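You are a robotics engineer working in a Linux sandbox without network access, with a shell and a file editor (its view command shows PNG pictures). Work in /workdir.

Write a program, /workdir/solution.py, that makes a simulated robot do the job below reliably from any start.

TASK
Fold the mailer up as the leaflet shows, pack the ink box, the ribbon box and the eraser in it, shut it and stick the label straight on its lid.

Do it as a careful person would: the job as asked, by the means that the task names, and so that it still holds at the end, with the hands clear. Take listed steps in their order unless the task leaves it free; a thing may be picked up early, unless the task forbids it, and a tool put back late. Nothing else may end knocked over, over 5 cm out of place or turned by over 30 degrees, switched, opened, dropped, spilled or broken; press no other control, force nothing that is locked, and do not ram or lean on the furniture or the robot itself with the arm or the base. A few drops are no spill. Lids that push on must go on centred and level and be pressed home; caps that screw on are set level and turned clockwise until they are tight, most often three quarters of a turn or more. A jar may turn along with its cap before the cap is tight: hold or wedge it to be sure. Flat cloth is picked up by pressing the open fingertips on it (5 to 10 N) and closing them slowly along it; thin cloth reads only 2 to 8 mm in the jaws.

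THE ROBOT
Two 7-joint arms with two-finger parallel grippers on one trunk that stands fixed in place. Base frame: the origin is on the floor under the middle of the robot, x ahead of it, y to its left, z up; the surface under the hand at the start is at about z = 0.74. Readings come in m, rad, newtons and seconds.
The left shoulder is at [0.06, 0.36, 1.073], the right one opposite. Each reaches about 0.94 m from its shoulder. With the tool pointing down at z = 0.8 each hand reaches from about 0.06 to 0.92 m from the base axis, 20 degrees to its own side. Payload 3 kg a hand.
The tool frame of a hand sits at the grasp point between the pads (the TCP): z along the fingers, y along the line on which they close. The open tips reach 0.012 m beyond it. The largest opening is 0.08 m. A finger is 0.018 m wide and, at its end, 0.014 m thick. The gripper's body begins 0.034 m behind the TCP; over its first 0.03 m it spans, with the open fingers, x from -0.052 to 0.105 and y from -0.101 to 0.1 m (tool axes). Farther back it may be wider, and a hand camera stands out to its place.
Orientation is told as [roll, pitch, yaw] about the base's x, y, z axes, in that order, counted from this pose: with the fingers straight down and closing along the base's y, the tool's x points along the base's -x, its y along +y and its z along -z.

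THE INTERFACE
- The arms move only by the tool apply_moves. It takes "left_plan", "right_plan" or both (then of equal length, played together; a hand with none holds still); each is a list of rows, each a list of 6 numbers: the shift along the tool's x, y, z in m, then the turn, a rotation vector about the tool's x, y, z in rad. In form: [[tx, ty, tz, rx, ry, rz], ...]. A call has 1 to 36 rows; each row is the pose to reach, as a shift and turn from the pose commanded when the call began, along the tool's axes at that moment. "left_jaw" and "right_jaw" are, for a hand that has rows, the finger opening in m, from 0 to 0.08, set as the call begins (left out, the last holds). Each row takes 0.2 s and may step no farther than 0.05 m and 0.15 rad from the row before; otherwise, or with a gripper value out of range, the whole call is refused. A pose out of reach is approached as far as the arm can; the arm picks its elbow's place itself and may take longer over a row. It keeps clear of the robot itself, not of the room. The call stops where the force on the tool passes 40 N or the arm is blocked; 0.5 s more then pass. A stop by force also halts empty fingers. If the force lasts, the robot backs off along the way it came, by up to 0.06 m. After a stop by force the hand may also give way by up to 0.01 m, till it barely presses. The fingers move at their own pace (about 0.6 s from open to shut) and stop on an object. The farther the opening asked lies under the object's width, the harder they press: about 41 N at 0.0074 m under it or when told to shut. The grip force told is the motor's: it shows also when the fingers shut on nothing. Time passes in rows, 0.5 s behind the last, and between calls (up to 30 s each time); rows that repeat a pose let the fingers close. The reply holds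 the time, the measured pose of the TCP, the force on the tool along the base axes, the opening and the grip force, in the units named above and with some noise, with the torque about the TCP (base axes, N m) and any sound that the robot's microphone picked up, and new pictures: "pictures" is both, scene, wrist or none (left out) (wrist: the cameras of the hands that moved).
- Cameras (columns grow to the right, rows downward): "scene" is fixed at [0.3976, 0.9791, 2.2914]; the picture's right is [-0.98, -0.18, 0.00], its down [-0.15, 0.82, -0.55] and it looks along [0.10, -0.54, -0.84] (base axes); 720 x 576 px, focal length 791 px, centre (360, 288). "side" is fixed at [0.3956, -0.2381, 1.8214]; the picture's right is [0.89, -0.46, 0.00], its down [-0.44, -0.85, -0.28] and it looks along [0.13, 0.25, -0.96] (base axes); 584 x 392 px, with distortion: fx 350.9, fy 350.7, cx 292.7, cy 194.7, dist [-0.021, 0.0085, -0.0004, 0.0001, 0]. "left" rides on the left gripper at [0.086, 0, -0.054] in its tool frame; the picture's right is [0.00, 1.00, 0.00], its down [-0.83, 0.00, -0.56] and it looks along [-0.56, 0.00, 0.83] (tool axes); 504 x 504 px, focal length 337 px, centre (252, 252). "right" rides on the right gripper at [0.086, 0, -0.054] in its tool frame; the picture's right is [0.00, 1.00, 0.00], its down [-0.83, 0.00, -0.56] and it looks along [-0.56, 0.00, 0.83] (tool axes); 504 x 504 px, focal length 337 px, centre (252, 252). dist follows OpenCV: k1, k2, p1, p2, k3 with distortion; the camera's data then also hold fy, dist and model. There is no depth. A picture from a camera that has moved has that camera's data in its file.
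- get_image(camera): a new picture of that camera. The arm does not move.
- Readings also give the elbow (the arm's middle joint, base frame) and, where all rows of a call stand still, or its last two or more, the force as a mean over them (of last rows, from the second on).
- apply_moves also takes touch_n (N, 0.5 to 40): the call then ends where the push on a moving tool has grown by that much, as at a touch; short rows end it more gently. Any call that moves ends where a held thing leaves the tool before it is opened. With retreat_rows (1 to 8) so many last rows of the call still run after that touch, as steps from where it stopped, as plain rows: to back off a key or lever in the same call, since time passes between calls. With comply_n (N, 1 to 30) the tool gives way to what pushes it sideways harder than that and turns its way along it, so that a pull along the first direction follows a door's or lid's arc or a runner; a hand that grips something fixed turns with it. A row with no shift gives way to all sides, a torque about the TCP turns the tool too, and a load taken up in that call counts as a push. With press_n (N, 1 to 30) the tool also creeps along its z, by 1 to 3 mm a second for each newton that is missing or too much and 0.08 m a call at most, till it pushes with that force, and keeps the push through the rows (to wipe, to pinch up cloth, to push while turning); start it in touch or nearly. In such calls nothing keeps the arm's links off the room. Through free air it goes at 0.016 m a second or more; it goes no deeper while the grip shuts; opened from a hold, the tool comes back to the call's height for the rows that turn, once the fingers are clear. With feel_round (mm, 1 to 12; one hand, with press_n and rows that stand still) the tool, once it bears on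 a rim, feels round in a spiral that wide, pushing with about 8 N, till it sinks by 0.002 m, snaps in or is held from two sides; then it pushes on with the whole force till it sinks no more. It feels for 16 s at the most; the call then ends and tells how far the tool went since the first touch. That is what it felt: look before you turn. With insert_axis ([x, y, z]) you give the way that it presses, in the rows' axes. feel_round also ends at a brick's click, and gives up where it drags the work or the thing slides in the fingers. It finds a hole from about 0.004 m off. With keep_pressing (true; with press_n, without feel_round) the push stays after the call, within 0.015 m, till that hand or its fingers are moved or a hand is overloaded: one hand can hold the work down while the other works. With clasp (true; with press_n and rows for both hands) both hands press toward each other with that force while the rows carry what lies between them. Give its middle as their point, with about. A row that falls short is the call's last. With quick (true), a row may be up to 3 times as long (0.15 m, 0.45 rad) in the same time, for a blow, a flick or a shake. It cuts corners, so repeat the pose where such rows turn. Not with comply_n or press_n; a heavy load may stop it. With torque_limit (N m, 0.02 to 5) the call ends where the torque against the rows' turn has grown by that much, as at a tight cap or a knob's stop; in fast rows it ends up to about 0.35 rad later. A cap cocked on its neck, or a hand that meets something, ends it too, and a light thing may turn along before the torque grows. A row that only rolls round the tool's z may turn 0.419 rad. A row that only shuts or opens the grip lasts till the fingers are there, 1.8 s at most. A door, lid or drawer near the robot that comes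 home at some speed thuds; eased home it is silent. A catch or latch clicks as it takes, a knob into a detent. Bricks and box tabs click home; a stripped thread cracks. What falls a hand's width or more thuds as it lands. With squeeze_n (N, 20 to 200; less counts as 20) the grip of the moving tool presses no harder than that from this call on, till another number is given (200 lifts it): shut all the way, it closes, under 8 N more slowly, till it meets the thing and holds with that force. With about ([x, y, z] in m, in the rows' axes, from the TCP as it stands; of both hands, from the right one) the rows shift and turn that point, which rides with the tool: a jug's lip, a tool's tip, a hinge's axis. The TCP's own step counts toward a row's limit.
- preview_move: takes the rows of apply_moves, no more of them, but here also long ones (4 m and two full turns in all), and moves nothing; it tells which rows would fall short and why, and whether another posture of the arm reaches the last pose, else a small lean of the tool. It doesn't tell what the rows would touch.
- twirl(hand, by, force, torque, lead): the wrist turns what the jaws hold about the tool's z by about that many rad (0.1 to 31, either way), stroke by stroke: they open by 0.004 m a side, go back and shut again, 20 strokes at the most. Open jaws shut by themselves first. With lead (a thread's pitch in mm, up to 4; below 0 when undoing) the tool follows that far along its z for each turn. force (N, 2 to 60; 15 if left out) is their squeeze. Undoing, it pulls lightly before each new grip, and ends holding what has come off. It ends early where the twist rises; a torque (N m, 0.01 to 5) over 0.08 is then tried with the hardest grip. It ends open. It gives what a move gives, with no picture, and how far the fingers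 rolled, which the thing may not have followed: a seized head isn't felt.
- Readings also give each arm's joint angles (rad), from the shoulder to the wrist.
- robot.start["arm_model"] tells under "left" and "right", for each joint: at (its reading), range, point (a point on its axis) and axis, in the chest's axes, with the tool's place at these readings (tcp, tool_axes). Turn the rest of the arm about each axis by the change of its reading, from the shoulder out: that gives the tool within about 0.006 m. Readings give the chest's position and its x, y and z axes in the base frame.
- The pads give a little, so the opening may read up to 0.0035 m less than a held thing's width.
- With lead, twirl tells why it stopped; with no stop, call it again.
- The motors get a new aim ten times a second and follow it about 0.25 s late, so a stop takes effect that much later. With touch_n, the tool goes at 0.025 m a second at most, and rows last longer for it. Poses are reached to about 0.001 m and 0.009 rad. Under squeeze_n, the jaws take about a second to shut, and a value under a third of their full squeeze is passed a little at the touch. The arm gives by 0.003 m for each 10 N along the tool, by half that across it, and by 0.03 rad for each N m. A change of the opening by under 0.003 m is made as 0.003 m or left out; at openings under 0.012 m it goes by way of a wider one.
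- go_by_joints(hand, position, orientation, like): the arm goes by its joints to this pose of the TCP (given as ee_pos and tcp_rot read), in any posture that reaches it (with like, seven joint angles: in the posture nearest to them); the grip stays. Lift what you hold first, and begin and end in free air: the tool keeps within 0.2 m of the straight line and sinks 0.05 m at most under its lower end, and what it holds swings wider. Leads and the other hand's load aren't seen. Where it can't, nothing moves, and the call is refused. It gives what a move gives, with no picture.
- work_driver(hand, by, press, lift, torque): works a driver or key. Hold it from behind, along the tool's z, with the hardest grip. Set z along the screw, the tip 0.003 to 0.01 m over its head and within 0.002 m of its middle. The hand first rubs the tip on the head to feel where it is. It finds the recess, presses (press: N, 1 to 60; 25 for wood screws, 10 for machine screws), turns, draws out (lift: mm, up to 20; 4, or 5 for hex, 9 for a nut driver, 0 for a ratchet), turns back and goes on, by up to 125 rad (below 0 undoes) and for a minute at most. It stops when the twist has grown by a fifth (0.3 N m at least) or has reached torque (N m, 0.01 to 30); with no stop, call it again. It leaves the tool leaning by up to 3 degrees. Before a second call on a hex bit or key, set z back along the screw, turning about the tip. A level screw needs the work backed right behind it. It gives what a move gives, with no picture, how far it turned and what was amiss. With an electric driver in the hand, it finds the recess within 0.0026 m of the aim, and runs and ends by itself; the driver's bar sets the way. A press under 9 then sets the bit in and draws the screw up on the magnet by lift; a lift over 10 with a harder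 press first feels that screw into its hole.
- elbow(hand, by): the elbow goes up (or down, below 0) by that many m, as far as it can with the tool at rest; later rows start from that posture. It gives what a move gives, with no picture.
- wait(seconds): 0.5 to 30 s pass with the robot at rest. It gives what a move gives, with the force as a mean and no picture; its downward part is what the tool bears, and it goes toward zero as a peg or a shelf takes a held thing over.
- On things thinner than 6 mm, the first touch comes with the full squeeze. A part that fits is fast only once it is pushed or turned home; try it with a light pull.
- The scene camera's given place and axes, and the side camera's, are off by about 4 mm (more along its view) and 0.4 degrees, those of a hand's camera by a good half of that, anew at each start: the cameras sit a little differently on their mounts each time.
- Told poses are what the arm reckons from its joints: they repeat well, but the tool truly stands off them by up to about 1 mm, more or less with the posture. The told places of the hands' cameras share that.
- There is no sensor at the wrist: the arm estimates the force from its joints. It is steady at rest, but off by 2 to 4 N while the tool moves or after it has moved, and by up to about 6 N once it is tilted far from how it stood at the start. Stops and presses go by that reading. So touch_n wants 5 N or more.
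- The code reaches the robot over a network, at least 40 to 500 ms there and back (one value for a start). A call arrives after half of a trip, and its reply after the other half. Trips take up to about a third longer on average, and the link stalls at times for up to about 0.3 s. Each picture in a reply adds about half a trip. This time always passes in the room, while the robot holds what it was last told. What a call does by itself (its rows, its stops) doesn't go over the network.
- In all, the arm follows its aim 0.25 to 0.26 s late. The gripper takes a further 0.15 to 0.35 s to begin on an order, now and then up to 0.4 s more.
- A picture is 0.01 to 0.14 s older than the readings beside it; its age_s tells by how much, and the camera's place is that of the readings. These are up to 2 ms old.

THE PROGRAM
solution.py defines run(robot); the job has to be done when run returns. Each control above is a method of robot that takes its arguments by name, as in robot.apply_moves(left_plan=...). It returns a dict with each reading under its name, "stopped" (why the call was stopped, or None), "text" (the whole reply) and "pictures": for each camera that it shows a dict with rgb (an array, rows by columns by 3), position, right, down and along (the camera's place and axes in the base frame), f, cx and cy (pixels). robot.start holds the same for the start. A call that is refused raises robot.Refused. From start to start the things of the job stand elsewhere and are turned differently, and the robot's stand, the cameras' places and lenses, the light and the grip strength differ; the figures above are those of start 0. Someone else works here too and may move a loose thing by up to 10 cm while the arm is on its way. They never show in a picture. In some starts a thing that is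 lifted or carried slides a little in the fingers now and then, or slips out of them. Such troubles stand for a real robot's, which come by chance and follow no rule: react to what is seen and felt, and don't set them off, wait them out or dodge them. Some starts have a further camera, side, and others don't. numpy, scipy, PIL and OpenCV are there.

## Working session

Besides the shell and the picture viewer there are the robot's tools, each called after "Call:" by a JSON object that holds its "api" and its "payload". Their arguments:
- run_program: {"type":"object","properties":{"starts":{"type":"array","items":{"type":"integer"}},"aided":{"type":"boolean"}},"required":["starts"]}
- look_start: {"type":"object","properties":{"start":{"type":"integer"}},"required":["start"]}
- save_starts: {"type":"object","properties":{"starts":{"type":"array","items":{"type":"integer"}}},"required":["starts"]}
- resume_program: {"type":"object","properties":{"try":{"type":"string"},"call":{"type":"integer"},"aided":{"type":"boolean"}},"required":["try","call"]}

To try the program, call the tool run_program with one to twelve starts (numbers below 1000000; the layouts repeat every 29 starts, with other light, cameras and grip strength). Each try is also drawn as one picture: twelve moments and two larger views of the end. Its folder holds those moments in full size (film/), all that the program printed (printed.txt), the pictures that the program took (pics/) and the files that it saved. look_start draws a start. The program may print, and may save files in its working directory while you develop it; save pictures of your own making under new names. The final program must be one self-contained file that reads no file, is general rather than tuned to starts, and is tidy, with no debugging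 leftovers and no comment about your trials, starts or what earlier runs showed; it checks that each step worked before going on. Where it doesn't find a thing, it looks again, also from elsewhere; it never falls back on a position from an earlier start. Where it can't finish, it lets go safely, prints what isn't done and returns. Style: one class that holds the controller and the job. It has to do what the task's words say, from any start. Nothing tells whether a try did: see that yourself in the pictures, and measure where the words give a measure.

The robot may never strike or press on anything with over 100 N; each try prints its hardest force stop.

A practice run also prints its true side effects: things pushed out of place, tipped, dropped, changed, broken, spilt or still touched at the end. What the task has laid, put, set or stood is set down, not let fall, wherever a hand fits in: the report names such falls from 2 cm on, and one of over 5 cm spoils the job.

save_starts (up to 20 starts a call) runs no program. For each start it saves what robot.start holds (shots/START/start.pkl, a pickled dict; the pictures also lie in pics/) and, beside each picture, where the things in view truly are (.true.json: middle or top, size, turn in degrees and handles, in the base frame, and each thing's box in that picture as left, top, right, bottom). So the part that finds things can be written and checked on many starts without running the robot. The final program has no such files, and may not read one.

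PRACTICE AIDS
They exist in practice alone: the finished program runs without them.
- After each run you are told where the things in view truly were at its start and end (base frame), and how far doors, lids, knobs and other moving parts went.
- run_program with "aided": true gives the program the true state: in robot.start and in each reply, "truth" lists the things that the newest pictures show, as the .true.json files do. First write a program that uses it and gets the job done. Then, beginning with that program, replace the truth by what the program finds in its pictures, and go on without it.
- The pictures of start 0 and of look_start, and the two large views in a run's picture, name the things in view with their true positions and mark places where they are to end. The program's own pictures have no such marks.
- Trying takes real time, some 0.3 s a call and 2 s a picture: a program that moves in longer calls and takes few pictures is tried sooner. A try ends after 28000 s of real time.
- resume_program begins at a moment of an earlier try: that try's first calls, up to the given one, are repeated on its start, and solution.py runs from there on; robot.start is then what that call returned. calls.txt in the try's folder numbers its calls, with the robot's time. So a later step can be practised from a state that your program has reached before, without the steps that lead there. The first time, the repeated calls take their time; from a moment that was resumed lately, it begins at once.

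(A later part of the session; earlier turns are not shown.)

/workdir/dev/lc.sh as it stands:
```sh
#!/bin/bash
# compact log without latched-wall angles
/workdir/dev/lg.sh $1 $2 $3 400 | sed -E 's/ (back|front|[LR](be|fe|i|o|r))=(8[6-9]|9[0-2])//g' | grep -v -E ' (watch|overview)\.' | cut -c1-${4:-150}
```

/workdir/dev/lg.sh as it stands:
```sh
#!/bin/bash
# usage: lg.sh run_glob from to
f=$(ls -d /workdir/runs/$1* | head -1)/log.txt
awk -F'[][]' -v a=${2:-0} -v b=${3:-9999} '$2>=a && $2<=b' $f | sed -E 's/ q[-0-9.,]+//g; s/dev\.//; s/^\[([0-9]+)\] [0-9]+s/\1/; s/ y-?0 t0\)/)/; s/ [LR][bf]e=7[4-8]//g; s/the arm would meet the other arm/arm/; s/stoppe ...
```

```bash
cd /workdir; for r in 099_start0 099_start25 099_start2 099_start8 099_start4 099_start12; do echo == $r; grep -E "MOVED|STOP|short|out of reach|leant" runs/$r/log.txt | grep -v 'as was asked' | sed -E 's/ q[-0-9.,]+//g; s/dev\.//' | sed -E 's/ (back|front|[LR](be|fe|i|o|r))=(8[6-9]|9[0-2])//g' | cut -c1-230 | head -30; done
```

```text
== 099_start0
[20] 36s make_room.park L(-241.4,272.4,13.1) F(2,-1,-1) o38.5 M(2,-2,1 y0 t0)  MOVED ribbon box [-31. 130.   8.] 0
[43] 78s make_room.slide_blank L(-206.1,4.7,1.7) F(1,-2,-2) o0.0 R(112.2,78.1,2.0) F(0,-1,1) o0.0 M(-47,40,2 y-10 t0)  MOVED mailer [33. 53.  1.] -9
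[254] 546s latch.palm R(71.1,-19.8,17.0) F(0,-2,3) o15.6 M(-17,-2,2 y1 t0) Lbe=78 lid=10 Ri=98 Rr=74 STOP stopped in row 5 (right hand): the held thing left the tool; the commanded pose is now the measured one
[306] 664s latch.palm L(-88.2,-19.7,17.5) F(3,-1,0) o15.6 M(-1,1,2 y-0 t0) Li=100 Lr=72 STOP stopped in row 5 (left hand): the held thing left the tool; the commanded pose is now the measured one
[334] 715s pack.carry L(-250.4,-0.2,33.2) F(2,-1,0) o42.9 M(-1,-4,1 y0 t0) lid=-27 tuck=-1 MOVED ink box [-37. -75.  26.] 46
[335] 718s pack.carry L(-28.3,2.8,87.6) F(1,-1,1) o42.9 M(-1,-4,1 y0 t0) lid=-27 MOVED ink box [   3. -223.   54.] 1
[336] 719s pack_items.pack L(-28.5,2.7,44.8) F(1,-0,1) o42.9 M(-1,-4,1 y0 t0) lid=-27 MOVED ink box [ -1.   1. -42.] 0
[337] 722s pack_items.pack L(-40.6,2.3,15.6) F(1,-2,1) o42.9 M(-1,-3,2 y0 t1) lid=-28 MOVED ink box [  0.  12. -29.] 0
[349] 742s pick.settle L(-212.5,186.2,32.4) F(1,-1,2) o61.9 M(-1,-1,1 y-0 t0) lid=-28 tuck=-1 MOVED ribbon box [-50. -64.   0.] -8
[376] 793s pack.carry L(-250.0,0.1,33.2) F(0,-0,-0) o38.5 M(-1,-1,1 y-0 t0) lid=-28 tuck=-1 MOVED ribbon box [-130.   92.   25.] 69
[378] 798s pack.carry L(29.2,-9.6,88.4) F(1,-1,-1) o38.5 M(-1,-1,1 y-0 t0) lid=-28 MOVED ribbon box [  -9. -280.   55.] 0
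[379] 799s pack_items.pack L(29.5,-9.3,46.5) F(2,0,1) o38.5 M(-1,-1,1 y-0 t0) lid=-28 MOVED ribbon box [  0.   0. -42.] 0
[380] 802s pack_items.pack L(42.4,-9.1,16.2) F(2,-3,2) o38.5 M(-1,-1,1 y-0 t0) lid=-28 MOVED ribbon box [  1. -13. -30.] 0
[396] 831s pack.carry R(250.2,0.7,33.9) F(1,-2,-0) o28.1 M(-1,-1,1 y-0 t0) lid=-28 MOVED eraser [-33. 231.  27.] 44
[397] 834s pack.carry R(1.9,3.8,96.2) F(0,-1,-0) o28.1 M(-1,-1,1 y-0 t0) lid=-28 MOVED eraser [  3. 248.  62.] 0
[398] 836s pack_items.pack R(1.6,3.7,53.9) F(-2,-1,-0) o28.1 M(-1,-1,1 y-0 t0) lid=-28 MOVED eraser [ -1.   0. -42.] 0
[399] 838s pack_items.pack R(2.2,3.8,24.2) F(-0,-1,1) o28.1 M(-1,-1,1 y-0 t0) MOVED eraser [  1.  -1. -30.] 0
[400] 840s pack.let_go R(2.3,3.8,24.2) F(-0,-1,2) o35.9 M(-1,-1,1 y-0 t0) MOVED eraser [  0.   0. -14.] 0
== 099_start25
[18] 32s make_room.park L(232.0,-364.2,12.5) F(0,1,-0) o43.2 M(2,-1,1 y0 t0)  MOVED ink box [ -1. 192.   7.] 0
[29] 52s make_room.park L(61.7,-355.0,13.5) F(0,1,-0) o38.3 M(2,-1,1 y0 t0)  MOVED ribbon box [64. 98.  8.] 0
[41] 74s make_room.park R(24.9,325.9,13.0) F(-2,1,-0) o28.1 M(2,-1,1 y0 t0)  MOVED eraser [ 28. -45.   9.] 0
[86] 156s make_room.slide_blank L(-28.9,-223.6,2.4) F(-1,1,0) o0.0 R(180.5,19.8,2.5) F(-1,1,-1) o0.0 M(75,-101,1 y25 t0)  MOVED mailer [-42. 119.  -1.] 24
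[87] 161s make_room.slide_blank L(137.5,-227.3,2.6) F(-0,-1,-1) o0.0 R(64.6,86.6,2.6) F(1,2,-1) o0.0 M(101,-71,1 y79 t0)  MOVED mailer [-34. -21.   0.] 54
[88] 164s make_room.slide_blank L(188.6,-191.1,2.4) F(0,1,-1) o0.0 R(15.3,80.5,2.7) F(-1,2,1) o0.0 M(103,-55,2 y98 t0)  MOVED mailer [ -6. -15.   1.] 19
[320] 653s latch.palm R(68.6,-20.1,16.9) F(5,1,7) o23.8 M(-15,-2,1 y1 t0) back=85 Lbe=77 lid=11 Ri=82 Rr=81 STOP stopped in row 8 (right hand): the held thing left the tool; the commanded pose is now the measured one
[323] 658s latch.palm R(71.6,-19.8,18.0) F(1,-1,0) o10.9 M(-18,-2,2 y1 t0) back=85 Lbe=77 lid=12 Ri=109 Rr=70 STOP stopped in row 4 (right hand): the held thing left the tool; the commanded pose is now the measured one
[374] 773s latch.palm L(-89.6,-19.7,17.4) F(3,1,0) o15.8 M(-2,-0,2 y0 t0) Li=101 Lr=71 STOP stopped in row 6 (left hand): the held thing left the tool; the commanded pose is now the measured one
[403] 825s pack.carry L(-249.9,0.9,33.2) F(0,-1,-1) o42.9 M(-1,-4,1 y0 t0) lid=-28 tuck=-1 MOVED ink box [ 29. -75.  26.] 65
[404] 828s pack.carry L(-27.8,3.6,87.6) F(0,-0,-1) o42.9 M(-1,-4,1 y0 t0) lid=-28 MOVED ink box [   6. -223.   53.] 1
[405] 830s pack_items.pack L(-28.1,3.3,45.2) F(2,-0,0) o42.6 M(-1,-4,1 y0 t0) lid=-28 MOVED ink box [  0.   2. -47.] -1
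[421] 860s pack.carry L(-250.5,0.2,33.1) F(0,-0,-1) o38.3 M(-1,0,1 y0 t0) lid=-29 tuck=-1 MOVED ribbon box [-125.  -14.   25.] 95
[423] 865s pack.carry L(29.2,2.9,89.0) F(1,-1,-0) o38.3 M(-1,0,1 y0 t0) lid=-29 Rw=-1 MOVED ribbon box [   6. -279.   56.] 0
[424] 866s pack_items.pack L(29.0,2.5,46.9) F(1,1,-0) o38.3 M(-1,0,1 y0 t0) lid=-29 Rw=-1 MOVED ribbon box [ -1.   0. -42.] 0
[425] 868s pack_items.pack L(41.5,2.4,16.6) F(1,1,-1) o38.3 M(-1,0,1 y0 t0) lid=-29 Rw=-1 MOVED ribbon box [  0. -13. -30.] 0
[440] 892s pack.pick R(393.0,-53.8,8.2) F(2,1,2) o27.7 M(-2,0,1 y0 t0) Rw=-1 STOP stopped in row 1 (right hand): the force on the tool passed its limit at 40 N (the readings are from after the
[442] 897s pack.carry R(251.0,0.5,32.3) F(-1,1,-2) o27.7 M(-2,0,1 y0 t0) lid=-29 Rw=-1 MOVED eraser [ 53. 144.  24.] 55
[443] 900s pack.carry R(1.4,3.5,92.9) F(1,1,-1) o27.7 M(-2,0,1 y0 t0) lid=-29 MOVED eraser [  1. 250.  60.] 1
[444] 902s pack_items.pack R(1.5,3.4,50.7) F(1,2,2) o27.7 M(-2,0,1 y0 t0) lid=-29 MOVED eraser [ -1.   0. -42.] 0
== 099_start2
[20] 40s make_room.park R(-75.0,-236.7,12.9) F(2,0,0) o28.3 M(1,-3,1 y-0 t0)  MOVED eraser [228.  26.   8.] 0
[46] 91s make_room.slide_blank L(109.5,9.2,2.3) F(-1,1,-1) o0.0 R(-212.6,11.0,2.6) F(1,1,0) o0.0 M(-51,11,2 y-25 t0)  MOVED mailer [-50. -15.   0.] -25
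[70] 146s make_room.slide_blank L(-66.0,179.3,2.1) F(-1,-0,-1) o0.0 R(-6.3,-137.1,1.7) F(1,0,0) o0.0 M(-36,21,2 y-55 t0)  MOVED mailer [-34.  24.   0.] -55
[71] 151s make_room.slide_blank L(-11.7,190.7,2.2) F(-0,0,0) o0.0 R(-116.6,-113.4,1.7) F(2,1,1) o0.0 M(-63,38,2 y-84 t0)  MOVED mailer [-25.  20.   0.] -29
[320] 730s latch.palm R(72.2,-20.1,19.1) F(-1,0,-1) o13.3 M(-17,-3,2 y2 t0) back=84 Lbe=78 lid=12 Ri=109 Rr=66 STOP stopped in row 4 (right hand): the held thing left the tool; the commanded pose is now the measured one
[372] 853s latch.palm L(-89.1,-20.9,18.0) F(2,1,0) o15.8 M(0,1,1 y0 t0) Li=103 Lr=71 STOP stopped in row 5 (left hand): the held thing left the tool; the commanded pose is now the measured one
[399] 907s pack.carry L(-249.6,-0.1,33.8) F(-1,-0,-2) o43.4 M(1,-4,1 y1 t0) lid=-28 tuck=-1 MOVED ink box [-57. -61.  27.] 10
[400] 910s pack.carry L(-28.0,4.3,88.4) F(-0,-0,-2) o43.4 M(1,-4,1 y1 t0) lid=-28 MOVED ink box [   6. -222.   54.] 0
[401] 911s pack_items.pack L(-27.7,4.0,46.1) F(-1,-1,-1) o43.4 M(1,-4,1 y1 t0) lid=-28 MOVED ink box [  0.   0. -42.] 0
[402] 914s pack_items.pack L(-39.4,4.2,16.6) F(-1,-0,0) o43.4 M(1,-3,3 y1 t2) lid=-28 MOVED ink box [  0.  11. -30.] 0
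[416] 942s pack.carry L(-249.8,-0.1,33.7) F(-1,-0,-3) o38.5 M(0,-1,1 y0 t0) lid=-28 tuck=-1 MOVED ribbon box [-179.   14.   26.] -28
[417] 946s pack.carry L(29.9,3.4,87.3) F(-0,0,-2) o38.5 M(0,-1,1 y0 t0) lid=-28 MOVED ribbon box [   7. -279.   53.] 0
[418] 947s pack_items.pack L(29.9,3.1,44.9) F(-1,-0,-2) o38.5 M(0,-1,1 y0 t0) lid=-28 MOVED ribbon box [  0.   0. -42.] 0
[419] 950s pack_items.pack L(42.3,3.4,15.1) F(-0,-1,-2) o38.5 M(1,-1,1 y0 t0) lid=-28 MOVED ribbon box [  0. -13. -30.] 0
[436] 982s pack.carry R(249.5,-0.1,33.4) F(1,2,-2) o28.1 M(2,-1,1 y0 t0) lid=-28 MOVED eraser [-162.   40.   22.] 1
[437] 986s pack.carry R(1.0,3.2,93.8) F(0,1,-0) o28.1 M(2,-1,1 y0 t0) lid=-28 MOVED eraser [ -1. 249.  61.] 0
[438] 987s pack_items.pack R(1.1,3.8,51.9) F(-1,1,0) o28.1 M(2,-1,1 y0 t0) lid=-28 MOVED eraser [  0.  -1. -42.] 0
[439] 990s pack_items.pack R(1.9,3.1,21.5) F(1,0,1) o28.1 M(2,-1,1 y0 t0) MOVED eraser [  0.   0. -31.] 0
[495] 1099s shut_lid.fold_lid_flaps R(66.0,-52.9,26.6) F(0,0,-1) o50.0 M(-3,63,1 y18 t0) Rw=92 MOVED mailer [65.  7. -7.] 17 MOVED ink box [54.  8. -6.] 12 MOVED ribbon box [66.  9. -7.] 11 MOVED eraser [61.  9. -7.] 10
[503] 1115s fold_lid_flaps.pinch_wing L(-79.2,51.1,102.0) F(-3,-0,-4) o43.7 M(5,51,1 y23 t0) Lw=103 lid=9 tuck=57 MOVED mailer [-12.  -9.   0.] 5 MOVED ink box [-16. -10.   0.] 5 MOVED eraser [-12.  -9.   0.] 5
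[507] 1121s fold_lid_flaps.pinch_wing L(-63.4,53.4,102.9) F(-0,1,-4) o5.8 M(16,22,1 y14 t0) Lw=168 Ri=93 tuck=57 MOVED mailer [-20.  -1.   0.] -14 MOVED ink box [-23.  -4.   0.] -4 MOVED ribbon box [-21.  -5.   0.] -14
[509] 1125s shut_lid.fold_lid_flaps R(120.7,-70.5,108.7) F(1,2,0) o30.1 M(11,5,3 y6 t2) Li=93 Lw=172 lid=2 tuck=44 MOVED mailer [-20.   2.   2.] -8 MOVED ink box [-14.   3.   2.] -7 MOVED ribbon box [-24.   0.   2.] -8 MOVED erase
[522] 1151s fold_lid_flaps.pinch_wing R(69.4,41.9,103.4) F(-2,-0,-0) o25.0 M(8,-0,1 y1 t0) Li=93 Lw=172 Ri=93 Rw=136 STOP stopped in row 1 (right hand): the held thing left the tool; the commanded pose is now the measured one
[533] 1178s straighten.swing R(123.1,-6.3,149.9) F(0,1,-0) o55.6 M(-36,-10,1 y2 t0) Lw=103 lid=8 Ri=93 Rw=96 tuck=59 MOVED mailer [-9. 37.  0.] 2 MOVED ink box [-10.  34.   0.] 2 MOVED ribbon box [-7. 35.  0.] 2 MOVED eraser [-8. 
== 099_start8
[20] 36s make_room.park L(1.5,474.6,13.5) F(0,3,-0) o43.5 M(-0,-3,1 y0 t0)  MOVED ink box [ 53. 178.   9.] 0
[31] 57s make_room.park L(209.9,327.3,13.4) F(-0,1,-2) o39.0 M(-0,-3,1 y0 t0)  MOVED ribbon box [44. 78.  9.] 0
[43] 80s make_room.park R(-115.9,-206.4,13.8) F(1,2,-0) o28.5 M(-0,-3,1 y0 t0)  MOVED eraser [ 25. -54.   7.] 0
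[67] 126s make_room.slide_blank L(157.7,80.9,2.3) F(1,1,0) o0.0 R(-163.8,83.6,3.4) F(1,-1,2) o0.0 M(-4,53,2 y-15 t0)  MOVED mailer [-13.  53.   1.] -15
[92] 179s make_room.slide_blank L(-73.3,176.4,1.7) F(0,-1,1) o0.0 R(1.4,-136.3,2.4) F(2,1,-1) o0.0 M(-36,20,1 y-52 t0)  MOVED mailer [-35.  24.   0.] -52
[93] 184s make_room.slide_blank L(9.9,211.4,1.5) F(1,2,0) o0.0 R(-99.1,-90.6,2.1) F(0,-1,-0) o0.0 M(-45,60,2 y-85 t0)  MOVED mailer [-5. 41.  1.] -33
[305] 646s fold_side.palm R(66.7,-18.5,15.8) F(3,2,18) o45.5 M(-15,-2,1 y2 t0) back=85 Lbe=78 lid=11 Ri=80 Rr=84 MOVED mailer [-2. 14. -1.] 2
[357] 762s latch.palm L(-88.1,-19.3,17.7) F(2,1,-0) o16.0 M(1,2,2 y-0 t0) Li=102 Lr=71 STOP stopped in row 4 (left hand): the held thing left the tool; the commanded pose is now the measured one
[384] 815s pack.carry L(-250.2,0.6,32.4) F(-2,1,-1) o43.2 M(1,-3,1 y0 t0) lid=-27 tuck=-1 MOVED ink box [ 50. -74.  26.] -28
[385] 818s pack.carry L(-28.2,4.6,86.9) F(-0,0,1) o43.2 M(1,-3,1 y0 t0) lid=-27 MOVED ink box [  -1. -222.   54.] 0
[386] 819s pack_items.pack L(-28.9,4.8,44.7) F(0,-2,-0) o43.2 M(1,-3,1 y0 t0) lid=-27 MOVED ink box [  0.   0. -42.] 0
[387] 821s pack_items.pack L(-40.6,4.7,16.1) F(0,-1,5) o43.2 M(1,-2,3 y0 t1) lid=-28 MOVED ink box [  1.  12. -29.] 0
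[401] 848s pack.carry L(-250.9,-0.1,31.7) F(-1,-1,-1) o38.7 M(1,-2,1 y-0 t0) lid=-27 tuck=-1 MOVED ribbon box [-182.   36.   24.] 67
[403] 853s pack.carry L(28.3,1.8,86.6) F(-1,-0,-0) o38.7 M(1,-2,1 y-0 t0) lid=-27 MOVED ribbon box [  -3. -279.   54.] -1
[404] 854s pack_items.pack L(28.3,1.6,44.2) F(0,1,1) o38.7 M(1,-2,1 y-0 t0) lid=-27 MOVED ribbon box [  0.   0. -42.] 0
[405] 857s pack_items.pack L(41.1,1.5,15.0) F(-1,-1,0) o38.7 M(1,-2,1 y-0 t0) lid=-27 MOVED ribbon box [ -1. -13. -30.] 0
[422] 890s pack.carry R(250.1,0.2,32.8) F(0,1,-2) o28.5 M(1,-2,1 y0 t0) lid=-27 MOVED eraser [ 42. 115.  26.] -93
[423] 893s pack.carry R(1.4,2.9,94.6) F(-1,2,-1) o28.5 M(1,-2,1 y0 t0) lid=-27 MOVED eraser [  7. 249.  62.] 0
[424] 894s pack_items.pack R(1.3,3.2,52.5) F(-0,3,-1) o28.5 M(1,-2,1 y0 t0) lid=-27 MOVED eraser [  0.   0. -43.] 0
[425] 897s pack_items.pack R(1.9,3.4,22.4) F(-1,1,-1) o28.5 M(1,-2,1 y0 t0) MOVED eraser [  1.   0. -30.] 0
[511] 1066s peel_label.settle R(380.4,105.3,113.9) F(0,-1,2) o20.3 M(0,-1,1 y0 t0) LAB(0,-0,0 y0 t0) Rw=91 | right hand out of reach, approached as far as the arm can: row 2 (row 2: joint 6 at its end (1 is at the shoulder); short
[524] 1096s find_label.travel R(36.9,-1.6,199.7) F(-0,-1,1) o80.0 M(0,-1,1 y0 t0) LAB(0,-0,0 y0 t0) lid=92 Rw=91 tuck=88 | right hand out of reach, approached as far as the arm can: row 3 (row 3: joint 5, 6 at its end (1 is at the
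[534] 1119s find_label.travel R(37.3,-2.6,198.8) F(-0,-1,1) o80.0 M(0,-1,1 y0 t0) LAB(0,-0,0 y0 t0) lid=92 Rw=91 tuck=88 | right hand out of reach, approached as far as the arm can: row 3 (row 3: joint 5, 6 at its end (1 is at the
[544] 1141s find_label.travel R(38.3,-2.2,200.1) F(1,-0,2) o80.0 M(0,-1,1 y0 t0) LAB(0,-0,0 y0 t0) lid=92 Rw=91 tuck=88 | right hand out of reach, approached as far as the arm can: row 3 (row 3: joint 5, 6 at its end (1 is at the 
== 099_start4
[20] 37s make_room.park L(143.2,362.3,12.7) F(0,1,-0) o43.7 M(-1,0,1 y-0 t0)  MOVED ink box [67. 28.  7.] 0
[31] 57s make_room.park L(239.2,211.8,13.2) F(0,0,0) o39.1 M(-1,0,1 y-0 t0)  MOVED ribbon box [31. 38.  7.] 0
[43] 82s make_room.park R(84.5,-232.4,12.5) F(-1,-0,1) o28.5 M(-1,0,1 y-0 t0)  MOVED eraser [228.   5.   7.] 0
[69] 133s make_room.slide_blank L(138.5,-15.6,2.0) F(1,1,-2) o0.0 R(-183.1,22.1,1.9) F(-1,-2,2) o0.0 M(-24,7,2 y-30 t0)  MOVED mailer [-24.  -3.   0.] -29
[88] 173s pick.settle L(-30.3,391.7,29.3) F(-1,2,-0) o66.0 M(-1,-0,2 y0 t0)  MOVED ink box [-53. -46.   0.] -1
[99] 194s make_room.park L(199.6,413.0,12.9) F(2,0,-2) o39.1 M(-1,-0,2 y0 t0)  MOVED ribbon box [90. 90.  7.] 0
[121] 232s make_room.park L(-30.9,391.3,13.2) F(1,2,-2) o43.4 M(-1,-0,2 y0 t0)  MOVED ink box [53. 46.  8.] 0
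[144] 278s make_room.slide_blank L(-64.0,176.8,2.2) F(-0,1,0) o0.0 R(2.6,-139.9,1.4) F(-0,-3,0) o0.0 M(-33,20,2 y-55 t0)  MOVED mailer [-29.  24.   0.] -55
[145] 283s make_room.slide_blank L(10.6,206.5,2.6) F(1,2,-2) o0.0 R(-63.6,-108.4,0.6) F(-1,-5,0) o0.0 M(-29,51,2 y-80 t0)  MOVED mailer [10. 30.  0.] -25
[363] 768s latch.palm R(70.6,-19.7,17.8) F(1,-0,-1) o14.9 M(-17,-2,2 y1 t0) back=85 Lbe=78 lid=11 Ri=102 Rr=72 STOP stopped in row 4 (right hand): the held thing left the tool; the commanded pose is now the measured one
[413] 883s latch.palm L(-88.5,-20.5,17.9) F(2,-1,1) o15.5 M(-1,1,1 y1 t0) Li=102 Lr=72 STOP stopped in row 5 (left hand): the held thing left the tool; the commanded pose is now the measured one
[441] 937s pack.carry L(-250.5,-0.0,33.5) F(-1,-2,1) o43.4 M(-1,-2,1 y-0 t0) lid=-28 MOVED ink box [-58. -67.  26.] 82
[442] 940s pack.carry L(-27.8,2.0,87.3) F(-1,-1,0) o43.4 M(-1,-2,1 y-0 t0) lid=-28 MOVED ink box [   8. -222.   50.] 0
[443] 941s pack_items.pack L(-28.4,2.6,45.1) F(-2,-3,1) o43.4 M(-1,-2,1 y-0 t0) lid=-28 MOVED ink box [  1.   1. -42.] 0
[460] 974s pack.carry L(-249.1,0.8,33.3) F(-2,0,-0) o38.7 M(-2,-1,1 y-0 t0) lid=-28 MOVED ribbon box [-289.  -49.   26.] 23
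[461] 977s pack.carry L(30.1,4.1,86.4) F(-0,-1,1) o38.7 M(-2,-1,1 y-0 t0) lid=-28 MOVED ribbon box [  11. -279.   49.] 0
[462] 979s pack_items.pack L(30.3,4.8,44.8) F(-0,0,0) o38.7 M(-2,-1,1 y-0 t0) lid=-28 MOVED ribbon box [  1.  -1. -41.] 0
[479] 1010s pack.carry R(249.6,-0.2,32.9) F(1,0,1) o28.5 M(-2,0,1 y0 t0) lid=-28 MOVED eraser [-187.   12.   25.] 29
[480] 1014s pack.carry R(0.8,2.4,93.4) F(2,-0,-1) o28.5 M(-2,0,1 y0 t0) lid=-28 MOVED eraser [ -4. 249.  61.] 0
[481] 1015s pack_items.pack R(0.8,2.1,51.4) F(2,1,0) o28.5 M(-2,0,1 y0 t0) lid=-28 MOVED eraser [  0.   0. -42.] 0
[482] 1017s pack_items.pack R(1.9,2.4,21.5) F(1,0,1) o28.5 M(-2,0,1 y0 t0) MOVED eraser [  0.  -1. -30.] 0
[568] 1188s peel_label.reach R(392.3,-76.7,145.1) F(1,0,1) o19.8 M(-0,-1,1 y-0 t0) LAB(0,-1,0 y0 t0) Rw=89 | right hand out of reach, approached as far as the arm can: row 2 (row 2: joint 4 at its end (1 is at the shoulder); short
[570] 1193s peel_label.settle R(391.7,-81.9,105.1) F(0,-0,-1) o19.8 M(-0,-1,1 y-0 t0) LAB(0,-1,0 y0 t0) Rw=89 | right hand out of reach, approached as far as the arm can: row 2 (row 2: joint 4, 7 at its end (1 is at the shoulder);
[583] 1224s find_label.travel R(121.4,-17.2,201.4) F(0,-0,2) o79.7 M(-0,-1,1 y-0 t0) LAB(0,-1,0 y0 t0) lid=92 Rw=89 tuck=88 | right hand out of reach, approached as far as the arm can: row 6 (row 6: joint 5, 6 at its end (1 is at 
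[593] 1248s find_label.travel R(120.6,-16.7,202.4) F(0,1,1) o79.7 M(-0,-1,1 y-0 t0) LAB(0,-1,0 y0 t0) lid=92 Rw=89 tuck=88 | right hand out of reach, approached as far as the arm can: row 6 (row 6: joint 5, 6 at its end (1 is at t
[603] 1272s find_label.travel R(127.0,-16.9,201.3) F(-1,-0,-1) o79.7 M(-0,-1,1 y-0 t0) LAB(0,-1,0 y0 t0) lid=92 Rw=89 tuck=88 | right hand out of reach, approached as far as the arm can: row 7 (row 7: joint 5, 6 at its end (1 is a
== 099_start12
[20] 34s make_room.park L(254.3,107.0,30.9) F(-2,-0,1) o0.0 M(1,-2,1 y-0 t0)  STOP stopped in row 4 (left hand): the held thing left the tool; the commanded pose is now the measured one
[43] 76s make_room.park L(313.0,67.3,13.4) F(-1,-0,0) o38.4 M(1,-2,1 y-0 t0)  MOVED ribbon box [76. 69.  8.] 0
[66] 120s make_room.slide_blank L(102.3,-66.8,1.7) F(-0,0,1) o0.0 R(-176.9,97.0,1.8) F(1,-2,-0) o0.0 M(-37,19,1 y-53 t0)  MOVED mailer [-29. -31.  -1.] -53
[67] 123s make_room.slide_blank L(21.7,-104.7,2.0) F(0,-1,-0) o0.0 R(-117.1,187.4,1.9) F(-1,-2,-1) o0.0 M(-45,44,2 y-88 t0)  MOVED mailer [-26.  -2.   1.] -35
```

```bash
cd /workdir; dev/lc.sh 099_start2 440 545 210; cat runs/099_start2/marks.txt | cut -c1-150 | tail -22
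```

```text
440 pack.let_go R(2.0,3.1,21.5) F(1,0,1) o36.0 M(2,-1,1)
441 pack.let_go R(1.8,3.2,91.9) F(1,0,0) o36.0 M(2,-1,1) lid=-28
442 withdraw.travel L(-277.7,115.7,299.9) F(-3,1,-2) o79.6 M(2,-1,1) lid=-28
443 packed.travel R(-0.0,-6.4,209.8) F(-1,1,0) o79.9 M(2,-1,1) lid=-28 tuck=-1
444 packed.look R(-0.0,-6.4,209.7) F(-1,1,-0) o79.9 M(2,-1,1) lid=-28 tuck=-1
450 withdraw.travel L(-277.9,115.6,300.2) F(-0,1,-2) o79.6 M(2,-2,1) lid=-28 tuck=-1
451 withdraw.travel L(-277.6,115.5,300.0) F(-1,1,-2) o79.6 M(2,-2,1) lid=-28 tuck=-1
452 approach.travel R(65.4,-51.7,199.5) F(1,1,-2) o50.0 M(2,-2,1) lid=-28 tuck=-1
453 straighten.swing R(66.3,-51.8,200.2) F(-1,0,1) o50.0 M(2,-2,1) lid=-28 tuck=-1
454 approach.travel R(66.1,-50.9,110.2) F(0,2,-0) o50.0 M(2,-2,1) lid=-28
455 shut_lid.fold_lid_flaps R(65.8,-51.3,27.2) F(-1,0,2) o50.0 M(2,-2,1) lid=-28
456 fold_lid_flaps.nudge R(65.9,-51.3,27.3) F(-0,1,1) o2.5 M(2,-1,2) lid=-28
457 fold_lid_flaps.nudge R(65.0,-51.2,27.3) F(3,-1,10) o2.5 M(1,-1,2) lid=-28
458 approach.travel L(-211.4,79.7,229.5) F(-1,-1,-3) o43.6 M(-0,-1,2) lid=-28
459 straighten.swing L(-211.8,79.9,229.7) F(-1,-1,-2) o43.6 M(-0,-1,2) lid=-28
460 approach.travel L(-200.4,80.2,229.9) F(-1,-0,-3) o43.6 M(-0,0,2) lid=-28
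461 fold_lid_flaps.pinch_wing L(-97.9,150.9,102.6) F(-3,-1,-4) o43.6 M(-0,0,2) lid=-28 tuck=-1
462 fold_lid_flaps.pinch_wing L(-96.4,89.4,102.9) F(-2,1,-4) o43.6 M(-0,-1,2 y1 t0) Lw=6 lid=-10
463 fold_lid_flaps.pinch_wing L(-79.4,50.2,102.9) F(-2,1,-4) o43.7 M(1,0,2) Lw=87 lid=-14
464 fold_lid_flaps.pinch_wing L(-68.4,50.9,103.3) F(-2,-1,-2) o43.7 M(1,0,2) Lw=105 lid=-16
465 fold_lid_flaps.pinch_wing L(-70.8,42.1,103.3) F(-2,1,-3) o26.3 M(-0,-1,1 y1 t0) Lw=122 lid=-6
466 fold_lid_flaps.pinch_wing L(-62.6,41.4,103.4) F(-4,1,-5) o26.1 M(1,0,2) Lw=136 lid=-4
467 fold_lid_flaps.pinch_wing L(-62.4,50.7,103.1) F(-2,0,-4) o6.1 M(1,0,2) Lw=172 lid=-4
468 shut_lid.fold_lid_flaps R(65.4,-51.7,27.9) F(-1,1,0) o29.7 M(1,-1,1) Lw=172 lid=-4
469 shut_lid.fold_lid_flaps R(119.4,-70.1,109.0) F(1,0,1) o29.7 M(1,-1,1 y1 t0) Lw=172 lid=-5 tuck=-1
470 fold_lid_flaps.fold_tuck R(14.6,100.4,195.8) F(0,1,-0) o39.8 M(2,-1,1 y1 t0) Lw=172 lid=-5 tuck=-1
471 fold_lid_flaps.fold_tuck R(13.9,47.2,163.0) F(-0,4,9) o39.2 M(-2,6,2 y-5 t0) Lw=172 lid=10 tuck=63
472 fold_lid_flaps.fold_tuck R(13.2,43.0,156.2) F(1,8,19) o38.9 M(-2,6,1 y-5 t0) Lw=172 lid=12 tuck=82
473 fold_lid_flaps.fold_tuck R(15.0,33.9,223.1) F(-0,0,1) o39.8 M(3,3,2 y2 t0) Lw=172 tuck=40
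474 approach.travel R(217.8,79.3,228.8) F(-1,1,-1) o43.7 M(3,4,2 y2 t0) Lw=172 tuck=40
475 straighten.swing R(218.0,79.9,230.3) F(0,1,0) o43.7 M(3,4,2 y2 t0) Lw=172 tuck=40
476 approach.travel R(200.2,80.0,230.3) F(0,1,-1) o43.7 M(3,4,2 y2 t0) Lw=172 tuck=40
477 fold_lid_flaps.pinch_wing R(99.1,101.1,101.3) F(-1,-0,-1) o43.7 M(3,4,2 y3 t0) Lw=172 tuck=40
478 fold_lid_flaps.pinch_wing R(97.6,89.8,101.6) F(1,2,-1) o43.6 M(3,2,2 y2 t0) Lw=172 Rw=7 tuck=40
479 fold_lid_flaps.pinch_wing R(80.2,49.6,101.4) F(2,1,0) o43.7 M(1,2,2 y1 t0) Lw=172 Rw=86
480 fold_lid_flaps.pinch_wing R(69.7,50.9,101.8) F(2,-2,0) o43.7 M(3,3,2 y2 t0) Lw=172 Rw=110
481 fold_lid_flaps.pinch_wing R(70.4,42.4,101.8) F(0,3,-0) o26.5 M(3,1,2 y1 t0) Lw=172 Rw=124
482 fold_lid_flaps.pinch_wing R(65.0,41.1,101.2) F(4,3,-0) o26.3 M(1,0,2) Lw=172 Rw=133
483 fold_lid_flaps.pinch_wing R(64.1,50.9,101.5) F(2,1,-1) o5.9 M(2,0,2) Lw=172 Rw=172
484 release_wing.nudge R(63.2,50.2,101.5) F(3,-1,-1) o30.1 M(3,3,2 y2 t0) Lw=172 Rw=141
485 fold_lid_flaps.release_wing R(154.3,50.9,179.2) F(0,-0,-1) o30.1 M(4,4,2 y3 t0) Lw=172 Rw=92 tuck=40
486 release_wing.nudge L(-62.3,50.4,102.7) F(-1,-1,-4) o29.7 M(6,6,1 y2 t0) Lw=138 lid=-1 Rw=92 tuck=40
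487 fold_lid_flaps.release_wing L(-154.0,50.6,180.8) F(-0,-1,-4) o29.7 M(6,6,1 y2 t0) Lw=104 lid=-2 Rw=92 tuck=40
491 withdraw.travel L(-280.7,111.5,300.1) F(-2,-1,-2) o79.7 M(1,-3,1 y1 t0) Lw=104 lid=-2 Rw=92 tuck=40
492 withdraw.travel L(-280.1,111.1,299.8) F(-2,-1,-2) o79.7 M(1,-3,1 y1 t0) Lw=104 lid=-2 Rw=92 tuck=40
493 approach.travel R(65.6,-52.1,200.3) F(1,1,-1) o50.0 M(1,-3,1 y1 t0) Lw=104 lid=-2 Rw=92 tuck=40
494 approach.travel R(65.5,-51.5,111.7) F(1,1,4) o50.0 M(1,-2,8 y1 t7) lid=-1 Rw=92 tuck=99
495 shut_lid.fold_lid_flaps R(66.0,-52.9,26.6) F(0,0,-1) o50.0 M(-3,63,1 y18 t0) Rw=92 MOVED mailer [65.  7. -7.] 17 MOVED ink box [54.  8. -6.] 12 MOVED ribbon box [66.  9. -7.] 11 MOVED eraser [61.  9. -7.] 1
496 fold_lid_flaps.nudge R(65.9,-52.8,26.9) F(0,0,-0) o0.0 M(-3,63,1 y18 t0) Rw=92
497 fold_lid_flaps.nudge R(65.7,-53.1,23.1) F(0,2,-0) o0.0 M(-3,63,1 y18 t0) Rw=92
498 approach.travel L(-208.4,80.5,230.5) F(-1,-0,-3) o43.7 M(-3,63,1 y18 t0) Rw=92
499 straighten.swing L(-208.4,80.6,230.3) F(-2,-1,-4) o43.7 M(-3,63,1 y18 t0) Rw=92
500 approach.travel L(-200.7,79.7,229.5) F(-0,-0,-4) o43.7 M(-3,63,1 y18 t0) Lw=103 Rw=92
501 fold_lid_flaps.pinch_wing L(-99.5,152.3,102.4) F(-1,-2,-4) o43.7 M(-3,63,1 y18 t0) Lw=103 lid=6 tuck=57
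502 fold_lid_flaps.pinch_wing L(-96.8,89.9,102.0) F(-1,0,-4) o43.7 M(-3,63,1 y18 t0) Lw=103 lid=6 tuck=57
503 fold_lid_flaps.pinch_wing L(-79.2,51.1,102.0) F(-3,-0,-4) o43.7 M(5,51,1 y23 t0) Lw=103 lid=9 tuck=57 MOVED mailer [-12.  -9.   0.] 5 MOVED ink box [-16. -10.   0.] 5 MOVED eraser [-12.  -9.   0.] 5
504 fold_lid_flaps.pinch_wing L(-69.0,51.0,101.8) F(-2,-0,-5) o43.7 M(7,49,1 y24 t0) Lw=103 lid=9 tuck=57
505 fold_lid_flaps.pinch_wing L(-70.6,42.5,102.4) F(-2,0,-4) o25.7 M(7,42,1 y27 t0) Lw=120 lid=9 tuck=57
506 fold_lid_flaps.pinch_wing L(-63.4,41.1,102.1) F(-1,-1,-4) o25.7 M(16,42,1 y28 t0) Lw=118 lid=8 tuck=57
507 fold_lid_flaps.pinch_wing L(-63.4,53.4,102.9) F(-0,1,-4) o5.8 M(16,22,1 y14 t0) Lw=168 Ri=93 tuck=57 MOVED mailer [-20.  -1.   0.] -14 MOVED ink box [-23.  -4.   0.] -4 MOVED ribbon box [-21.  -5.   0.] -14
508 shut_lid.fold_lid_flaps R(66.1,-54.9,26.5) F(1,-3,-0) o29.3 M(14,25,1 y14 t0) Lw=169 lid=2 Ri=93 tuck=57
509 shut_lid.fold_lid_flaps R(120.7,-70.5,108.7) F(1,2,0) o30.1 M(11,5,3 y6 t2) Li=93 Lw=172 lid=2 tuck=44 MOVED mailer [-20.   2.   2.] -8 MOVED ink box [-14.   3.   2.] -7 MOVED ribbon box [-24.   0.   2.] -8
510 fold_lid_flaps.fold_tuck R(15.8,101.1,194.0) F(1,3,-0) o40.0 M(10,5,2 y5 t1) Li=93 Lw=172 lid=1 Rw=72 tuck=44
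511 fold_lid_flaps.fold_tuck R(15.2,47.4,158.9) F(1,3,4) o39.8 M(10,5,2 y5 t1) Li=93 Lw=172 lid=1 Rw=72 tuck=91
512 fold_lid_flaps.fold_tuck R(15.0,40.3,145.8) F(-0,3,4) o40.0 M(10,5,3 y4 t1) Li=93 Lw=172 lid=3 Rw=72 tuck=110
513 fold_lid_flaps.fold_tuck R(15.7,34.7,222.2) F(-1,2,0) o40.0 M(9,6,2 y4 t0) Li=93 Lw=172 lid=1 Rw=72 tuck=59
514 approach.travel R(219.6,79.5,227.5) F(-0,-0,0) o43.9 M(9,6,1 y4 t0) Li=93 Lw=172 lid=1 tuck=59
515 straighten.swing R(218.8,79.7,229.9) F(1,1,0) o43.9 M(9,6,1 y4 t0) Li=93 Lw=172 lid=1 tuck=59
516 approach.travel R(199.7,79.5,229.9) F(1,1,-0) o43.9 M(9,6,1 y4 t0) Li=93 Lw=172 lid=1 tuck=59
517 fold_lid_flaps.pinch_wing R(99.3,101.1,102.6) F(1,1,0) o43.9 M(9,6,1 y4 t0) Li=93 Lw=172 Rw=72 tuck=59
518 fold_lid_flaps.pinch_wing R(97.2,88.7,102.5) F(1,-1,-2) o43.9 M(9,6,1 y4 t0) Li=93 Lw=172 Rw=72 tuck=59
519 fold_lid_flaps.pinch_wing R(79.0,50.2,102.8) F(-0,-1,-0) o43.9 M(9,6,1 y4 t0) Li=93 Lw=172 Ri=93 Rw=103
520 fold_lid_flaps.pinch_wing R(69.1,50.1,103.2) F(-1,1,-1) o43.9 M(9,6,1 y4 t0) Li=93 Lw=172 Ri=93 Rw=118
521 fold_lid_flaps.pinch_wing R(70.4,41.7,103.2) F(-0,3,-1) o27.5 M(8,1,2 y1 t0) Li=93 Lw=172 Ri=93 Rw=132
522 fold_lid_flaps.pinch_wing R(69.4,41.9,103.4) F(-2,-0,-0) o25.0 M(8,-0,1 y1 t0) Li=93 Lw=172 Ri=93 Rw=136 STOP row 1 (right hand): the held thing left the tool; the commanded pose is now the measured one
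523 fold_lid_flaps.pinch_wing R(63.4,41.6,102.2) F(4,2,0) o25.0 M(8,-0,1 y1 t0) Lw=172 Ri=93 Rw=145 tuck=59
524 fold_lid_flaps.pinch_wing R(63.1,50.2,102.4) F(3,-3,-1) o6.1 M(7,-0,2 y1 t0) Li=93 Lw=172 Ri=93 Rw=172 tuck=59
525 release_wing.nudge R(63.6,51.3,102.3) F(1,-2,-1) o30.1 M(9,3,1 y2 t0) Li=93 Lw=172 Ri=93 Rw=150 tuck=59
526 fold_lid_flaps.release_wing R(154.1,50.9,180.3) F(2,-1,-0) o30.1 M(10,3,1 y3 t0) Li=93 Lw=172 Rw=97 tuck=59
527 release_wing.nudge L(-62.3,50.1,103.1) F(-3,-1,-5) o29.9 M(12,5,1 y2 t0) Li=93 Lw=129 Rw=96 tuck=59
528 fold_lid_flaps.release_wing L(-154.0,51.1,180.5) F(-1,-1,-5) o29.9 M(12,5,1 y2 t0) Lw=104 Ri=93 Rw=96 tuck=59
532 approach.travel R(123.4,-6.7,150.4) F(0,0,-1) o55.6 M(1,-3,1) Lw=104 Ri=93 Rw=96 tuck=59
533 straighten.swing R(123.1,-6.3,149.9) F(0,1,-0) o55.6 M(-36,-10,1 y2 t0) Lw=103 lid=8 Ri=93 Rw=96 tuck=59 MOVED mailer [-9. 37.  0.] 2 MOVED ink box [-10.  34.   0.] 2 MOVED ribbon box [-7. 35.  0.] 2 MOVED 
534 approach.travel R(92.8,-5.7,65.8) F(1,0,0) o55.6 M(-36,-10,1 y2 t0) lid=8 Ri=93 Rw=96 tuck=59
535 feel.nudge R(93.2,-5.2,57.9) F(-0,2,1) o55.6 M(-36,-10,1 y2 t0) lid=8 Ri=93 Rw=96 tuck=59
536 feel.nudge R(93.4,-5.4,53.9) F(-1,2,1) o55.6 M(-36,-10,1 y2 t0) lid=8 Ri=93 Rw=96 tuck=59
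537 feel.nudge R(93.5,-5.2,50.0) F(2,1,0) o55.6 M(-36,-10,1 y2 t0) lid=8 Ri=93 Rw=96 tuck=59
538 feel.nudge R(92.9,-4.9,45.9) F(2,-1,-1) o55.6 M(-36,-10,1 y2 t0) lid=8 Ri=93 Rw=96 tuck=59
539 feel.nudge R(93.0,-4.9,41.8) F(1,0,-1) o55.6 M(-36,-10,1 y2 t0) lid=8 Ri=93 Rw=96 tuck=59
540 feel.nudge R(92.9,-5.4,37.6) F(2,1,1) o55.6 M(-36,-10,1 y2 t0) lid=8 Ri=93 Rw=96 tuck=59
541 recover.let_go R(92.9,-5.4,37.6) F(2,1,1) o75.6 M(-36,-10,1 y2 t0) lid=8 Ri=93 Rw=96 tuck=59
542 recover.let_go R(93.4,-6.0,107.0) F(0,0,-1) o75.6 M(-36,-10,1 y2 t0) Lw=103 lid=8 Ri=93 Rw=96 tuck=59
544 straighten.swing R(144.9,39.8,246.2) F(-0,2,-2) o79.6 M(-36,-10,1 y2 t0) Li=93 Lw=103 lid=8 Rw=96 tuck=59
[284] 636s ok  M(1,-0,2 y1 t0) Lbe=79 Lfe=76 lid=14 Rbe=78 Rfe=77 tuck=1
[334] 761s click True  M(0,-0,1 y-0 t0) back=88 front=89 lid=-28 Rbe=89 Rfe=89 Ri=90 Ro=90 Rr=89
[341] 773s inspect 0.88 lid=-30 tuck=-1 Ro=90 |  M(1,-1,1 y-1 t0) Lbe=78 Lfe=75 lid=-28 Rbe=89 Ri=90 Ro=90 Rr=89 tuck=-2
[341] 773s ok  M(1,-1,1 y-1 t0) Lbe=78 Lfe=75 lid=-28 Rbe=89 Ri=90 Ro=90 Rr=89 tuck=-2
[384] 874s click True  M(0,1,1 y0 t0) Lbe=89 Lfe=89 Li=90 Lo=90 Lr=90 Rfe=89 Ri=91 Ro=90 Rr=88
[390] 886s inspect 0.81 lid=-26 tuck=-5 Lo=92 |  M(1,-4,1 y1 t0) Lbe=89 Lo=90 Lr=90 lid=-28 Rbe=89 Ro=90 Rr=88 tuck=-1
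[390] 886s ok  M(1,-4,1 y1 t0) Lbe=89 Lo=90 Lr=90 lid=-28 Rbe=89 Ro=90 Rr=88 tuck=-1
[408] 923s ink box at [-42.   5.] 89  M(0,-1,1 y0 t0) back=89 front=90 Li=90 Lr=90 lid=-28 Ri=91 Rr=88 tuck=-1
[408] 923s ok  M(0,-1,1 y0 t0) back=89 front=90 Li=90 Lr=90 lid=-28 Ri=91 Rr=88 tuck=-1
[426] 961s ribbon box at [42.  2.] 91  M(2,-1,1 y0 t0) back=89 front=90 Li=90 Lr=90 lid=-28 Ri=91 Rr=88 tuck=-1
[426] 961s ok  M(2,-1,1 y0 t0) back=89 front=90 Li=90 Lr=90 lid=-28 Ri=91 Rr=88 tuck=-1
[444] 997s eraser at [1. 4.] -90  M(2,-1,1 y0 t0) back=89 front=90 Li=90 Lr=90 lid=-28 Ri=91 Rr=88 tuck=-1
[444] 997s ok  M(2,-1,1 y0 t0) back=89 front=90 Li=90 Lr=90 lid=-28 Ri=91 Rr=88 tuck=-1
[449] 1008s inspect 0.87 lid=-28 tuck=-3 |  M(2,-2,1 y0 t0) Lbe=89 Lo=90 Lr=90 lid=-28 Rbe=89 Ro=90 Rr=88 tuck=-1
[490] 1090s inspect 0.78 lid=1 Lw=98 Rw=91 tuck=38 |  M(1,-3,1 y1 t0) Lbe=89 Lr=89 Lw=104 lid=-2 Rbe=89 Ri=92 Ro=90 Rr=88 Rw=92 tuck=40
[531] 1172s inspect 0.77 lid=3 Lw=93 Rw=102 tuck=59 |  M(1,-3,1 y0 t0) Lbe=89 Lr=86 Lw=104 Rbe=89 Ri=93 Ro=90 Rr=86 Rw=96 tuck=59
[531] 1172s ok  M(1,-3,1 y0 t0) Lbe=89 Lr=86 Lw=104 Rbe=89 Ri=93 Ro=90 Rr=86 Rw=96 tuck=59
[547] 1205s inspect 0.79 lid=9 |  M(0,-0,1 y-0 t0) Lbe=89 Lfe=89 Li=93 Lo=90 Lr=86 Lw=103 lid=8 Rr=86 Rw=96 tuck=59
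[574] 1269s inspect 0.68 lid=54 |  M(1,1,1 y-1 t0) Lbe=90 Lr=86 Lw=103 lid=52 Rbe=90 Ri=94 Ro=90 Rr=86 Rw=96 tuck=47
[599] 1324s inspect 0.80 lid=56 |  M(1,-0,1 y-0 t0) Lbe=90 Li=94 Lo=90 Lr=85 Lw=103 lid=53 Rbe=90 Rr=86 Rw=96 tuck=46
[624] 1380s inspect 0.81 lid=56 |  M(1,0,1 y-0 t0) Lbe=90 Li=95 Lo=90 Lr=85 Lw=103 lid=54 Rbe=90 Rr=85 Rw=96 tuck=46
[624] 1380s work()  M(1,0,1 y-0 t0) Lbe=90 Li=95 Lo=90 Lr=85 Lw=103 lid=54 Rbe=90 Rr=85 Rw=96 tuck=46
```

```bash
cd /workdir; dev/lc.sh 099_start0 343 375 170; echo; dev/lc.sh 099_start4 82 92 170;  echo; dev/lc.sh 099_start12 14 24 170
```

```text
343 packed.travel L(-0.0,-6.3,209.8) F(1,-1,-0) o80.1 M(-1,-2,1) lid=-28 tuck=-1
344 packed.look L(-0.0,-6.3,209.8) F(1,-1,-0) o80.1 M(-1,-2,1) lid=-28 tuck=-1
345 withdraw.travel R(448.6,-15.9,300.7) F(1,-1,0) o79.6 M(-1,-1,1) lid=-28 tuck=-1
346 pick.travel L(-213.7,187.9,209.5) F(3,-2,-1) o80.1 M(-1,-1,1) lid=-28 tuck=-1
347 pick.travel L(-213.1,188.4,91.6) F(1,-1,1) o80.1 M(-1,-1,1) lid=-28 tuck=-1
348 pick.look L(-213.1,188.3,91.8) F(1,-2,1) o80.1 M(-1,-1,1) lid=-28 tuck=-1
349 pick.settle L(-212.5,186.2,32.4) F(1,-1,2) o61.9 M(-1,-1,1) lid=-28 tuck=-1 MOVED ribbon box [-50. -64.   0.] -8
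350 pack.pick L(-212.8,186.5,6.4) F(0,-1,1) o61.9 M(-1,-1,1) lid=-28 tuck=-1
351 pack.pick L(-212.8,186.5,6.4) F(1,-1,1) o0.0 M(-1,-1,1) lid=-28 tuck=-1
352 recover.let_go L(-212.8,186.5,6.4) F(1,-1,1) o20.0 M(-1,-1,1) lid=-28 tuck=-1
353 recover.let_go L(-211.7,186.4,76.5) F(1,-3,1) o20.0 M(-1,-1,1) lid=-28 tuck=-1
354 withdraw.travel R(448.8,-15.5,300.4) F(-1,-1,1) o79.6 M(-1,-1,1) lid=-28 tuck=-1
355 packed.travel L(0.6,-7.0,208.9) F(-0,0,-0) o80.1 M(-1,-1,1) lid=-28 tuck=-1
356 packed.travel L(1.0,-7.2,208.8) F(0,1,0) o80.1 M(-1,-1,1) lid=-28 tuck=-1
357 packed.look L(1.0,-7.2,208.8) F(0,1,0) o80.1 M(-1,-1,1) lid=-28 tuck=-1
368 withdraw.travel R(449.6,-15.3,300.4) F(-2,-1,1) o79.6 M(-1,-1,1) lid=-28 tuck=-1
369 withdraw.travel R(449.3,-15.1,300.6) F(-2,-1,1) o79.6 M(-1,-1,1) lid=-28 tuck=-1
370 pick.travel L(-159.3,142.7,209.8) F(1,-1,3) o80.1 M(-1,-1,1) lid=-28 tuck=-1
371 pick.travel L(-159.7,143.6,91.9) F(1,-2,0) o80.1 M(-1,-1,1) lid=-28 tuck=-1
372 pick.look L(-159.6,143.5,91.8) F(2,-2,-0) o80.1 M(-1,-1,1) lid=-28 tuck=-1
373 pick.settle L(-160.3,141.4,31.2) F(1,-1,1) o61.9 M(-1,-1,1) lid=-28 tuck=-1
374 pack.pick L(-160.0,141.2,7.9) F(2,-2,2) o61.9 M(-1,-1,1) lid=-28 tuck=-1
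375 pack.pick L(-160.1,141.2,8.0) F(2,-1,2) o38.5 M(-1,-1,1) lid=-28 tuck=-1

83 withdraw.travel R(146.0,-308.7,299.9) F(0,-1,1) o80.0 M(-1,-0,2) 
84 withdraw.travel R(146.2,-308.6,300.0) F(0,-1,0) o80.0 M(-1,-0,2) 
85 pick.travel L(-29.4,391.8,108.8) F(-0,1,-0) o80.0 M(-1,-0,2) 
86 pick.travel L(-28.9,391.3,89.3) F(-0,0,1) o80.0 M(-1,-0,2) 
87 pick.look L(-29.0,391.3,89.3) F(-0,0,1) o80.0 M(-1,-0,2) 
88 pick.settle L(-30.3,391.7,29.3) F(-1,2,-0) o66.0 M(-1,-0,2)  MOVED ink box [-53. -46.   0.] -1
89 park.pick L(-30.0,391.8,18.5) F(0,2,1) o66.0 M(-1,-0,2)  STOP row 4 (left hand): the force on the tool changed by as much as was asked; the commanded pose now li
90 park.let_go L(-29.9,391.7,18.6) F(1,1,2) o78.1 M(-1,-0,2) 
91 park.let_go L(-31.1,391.7,88.5) F(0,1,1) o78.1 M(-1,-0,2) 
92 withdraw.travel R(144.2,-308.1,300.0) F(-0,-1,-1) o80.0 M(-1,-0,2) 

14 pick.travel L(230.1,124.8,110.2) F(-1,0,0) o80.1 M(1,-2,1) 
15 pick.travel L(230.2,124.1,90.3) F(0,-0,0) o80.1 M(1,-2,1) 
16 pick.look L(230.2,124.1,90.4) F(0,-0,1) o80.1 M(1,-2,1) 
17 pick.settle L(227.0,123.0,29.9) F(-0,-0,-1) o62.1 M(1,-2,1) 
18 park.pick L(227.6,123.4,4.8) F(1,-0,-0) o62.1 M(1,-2,1) 
19 park.pick L(227.6,123.4,4.9) F(1,-0,-0) o38.4 M(1,-2,1) 
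20 make_room.park L(254.3,107.0,30.9) F(-2,-0,1) o0.0 M(1,-2,1)  STOP row 4 (left hand): the held thing left the tool; the commanded pose is now the measured one
21 make_room.park L(313.2,67.4,13.1) F(-0,0,1) o0.0 M(1,-2,1) 
22 make_room.park L(313.1,67.7,5.4) F(-0,1,1) o0.0 M(1,-2,1) 
23 park.let_go L(313.1,67.7,5.4) F(-0,1,1) o12.1 M(1,-2,1) 
24 park.let_go L(313.3,67.8,75.6) F(0,-1,-1) o12.1 M(1,-2,1) 
```

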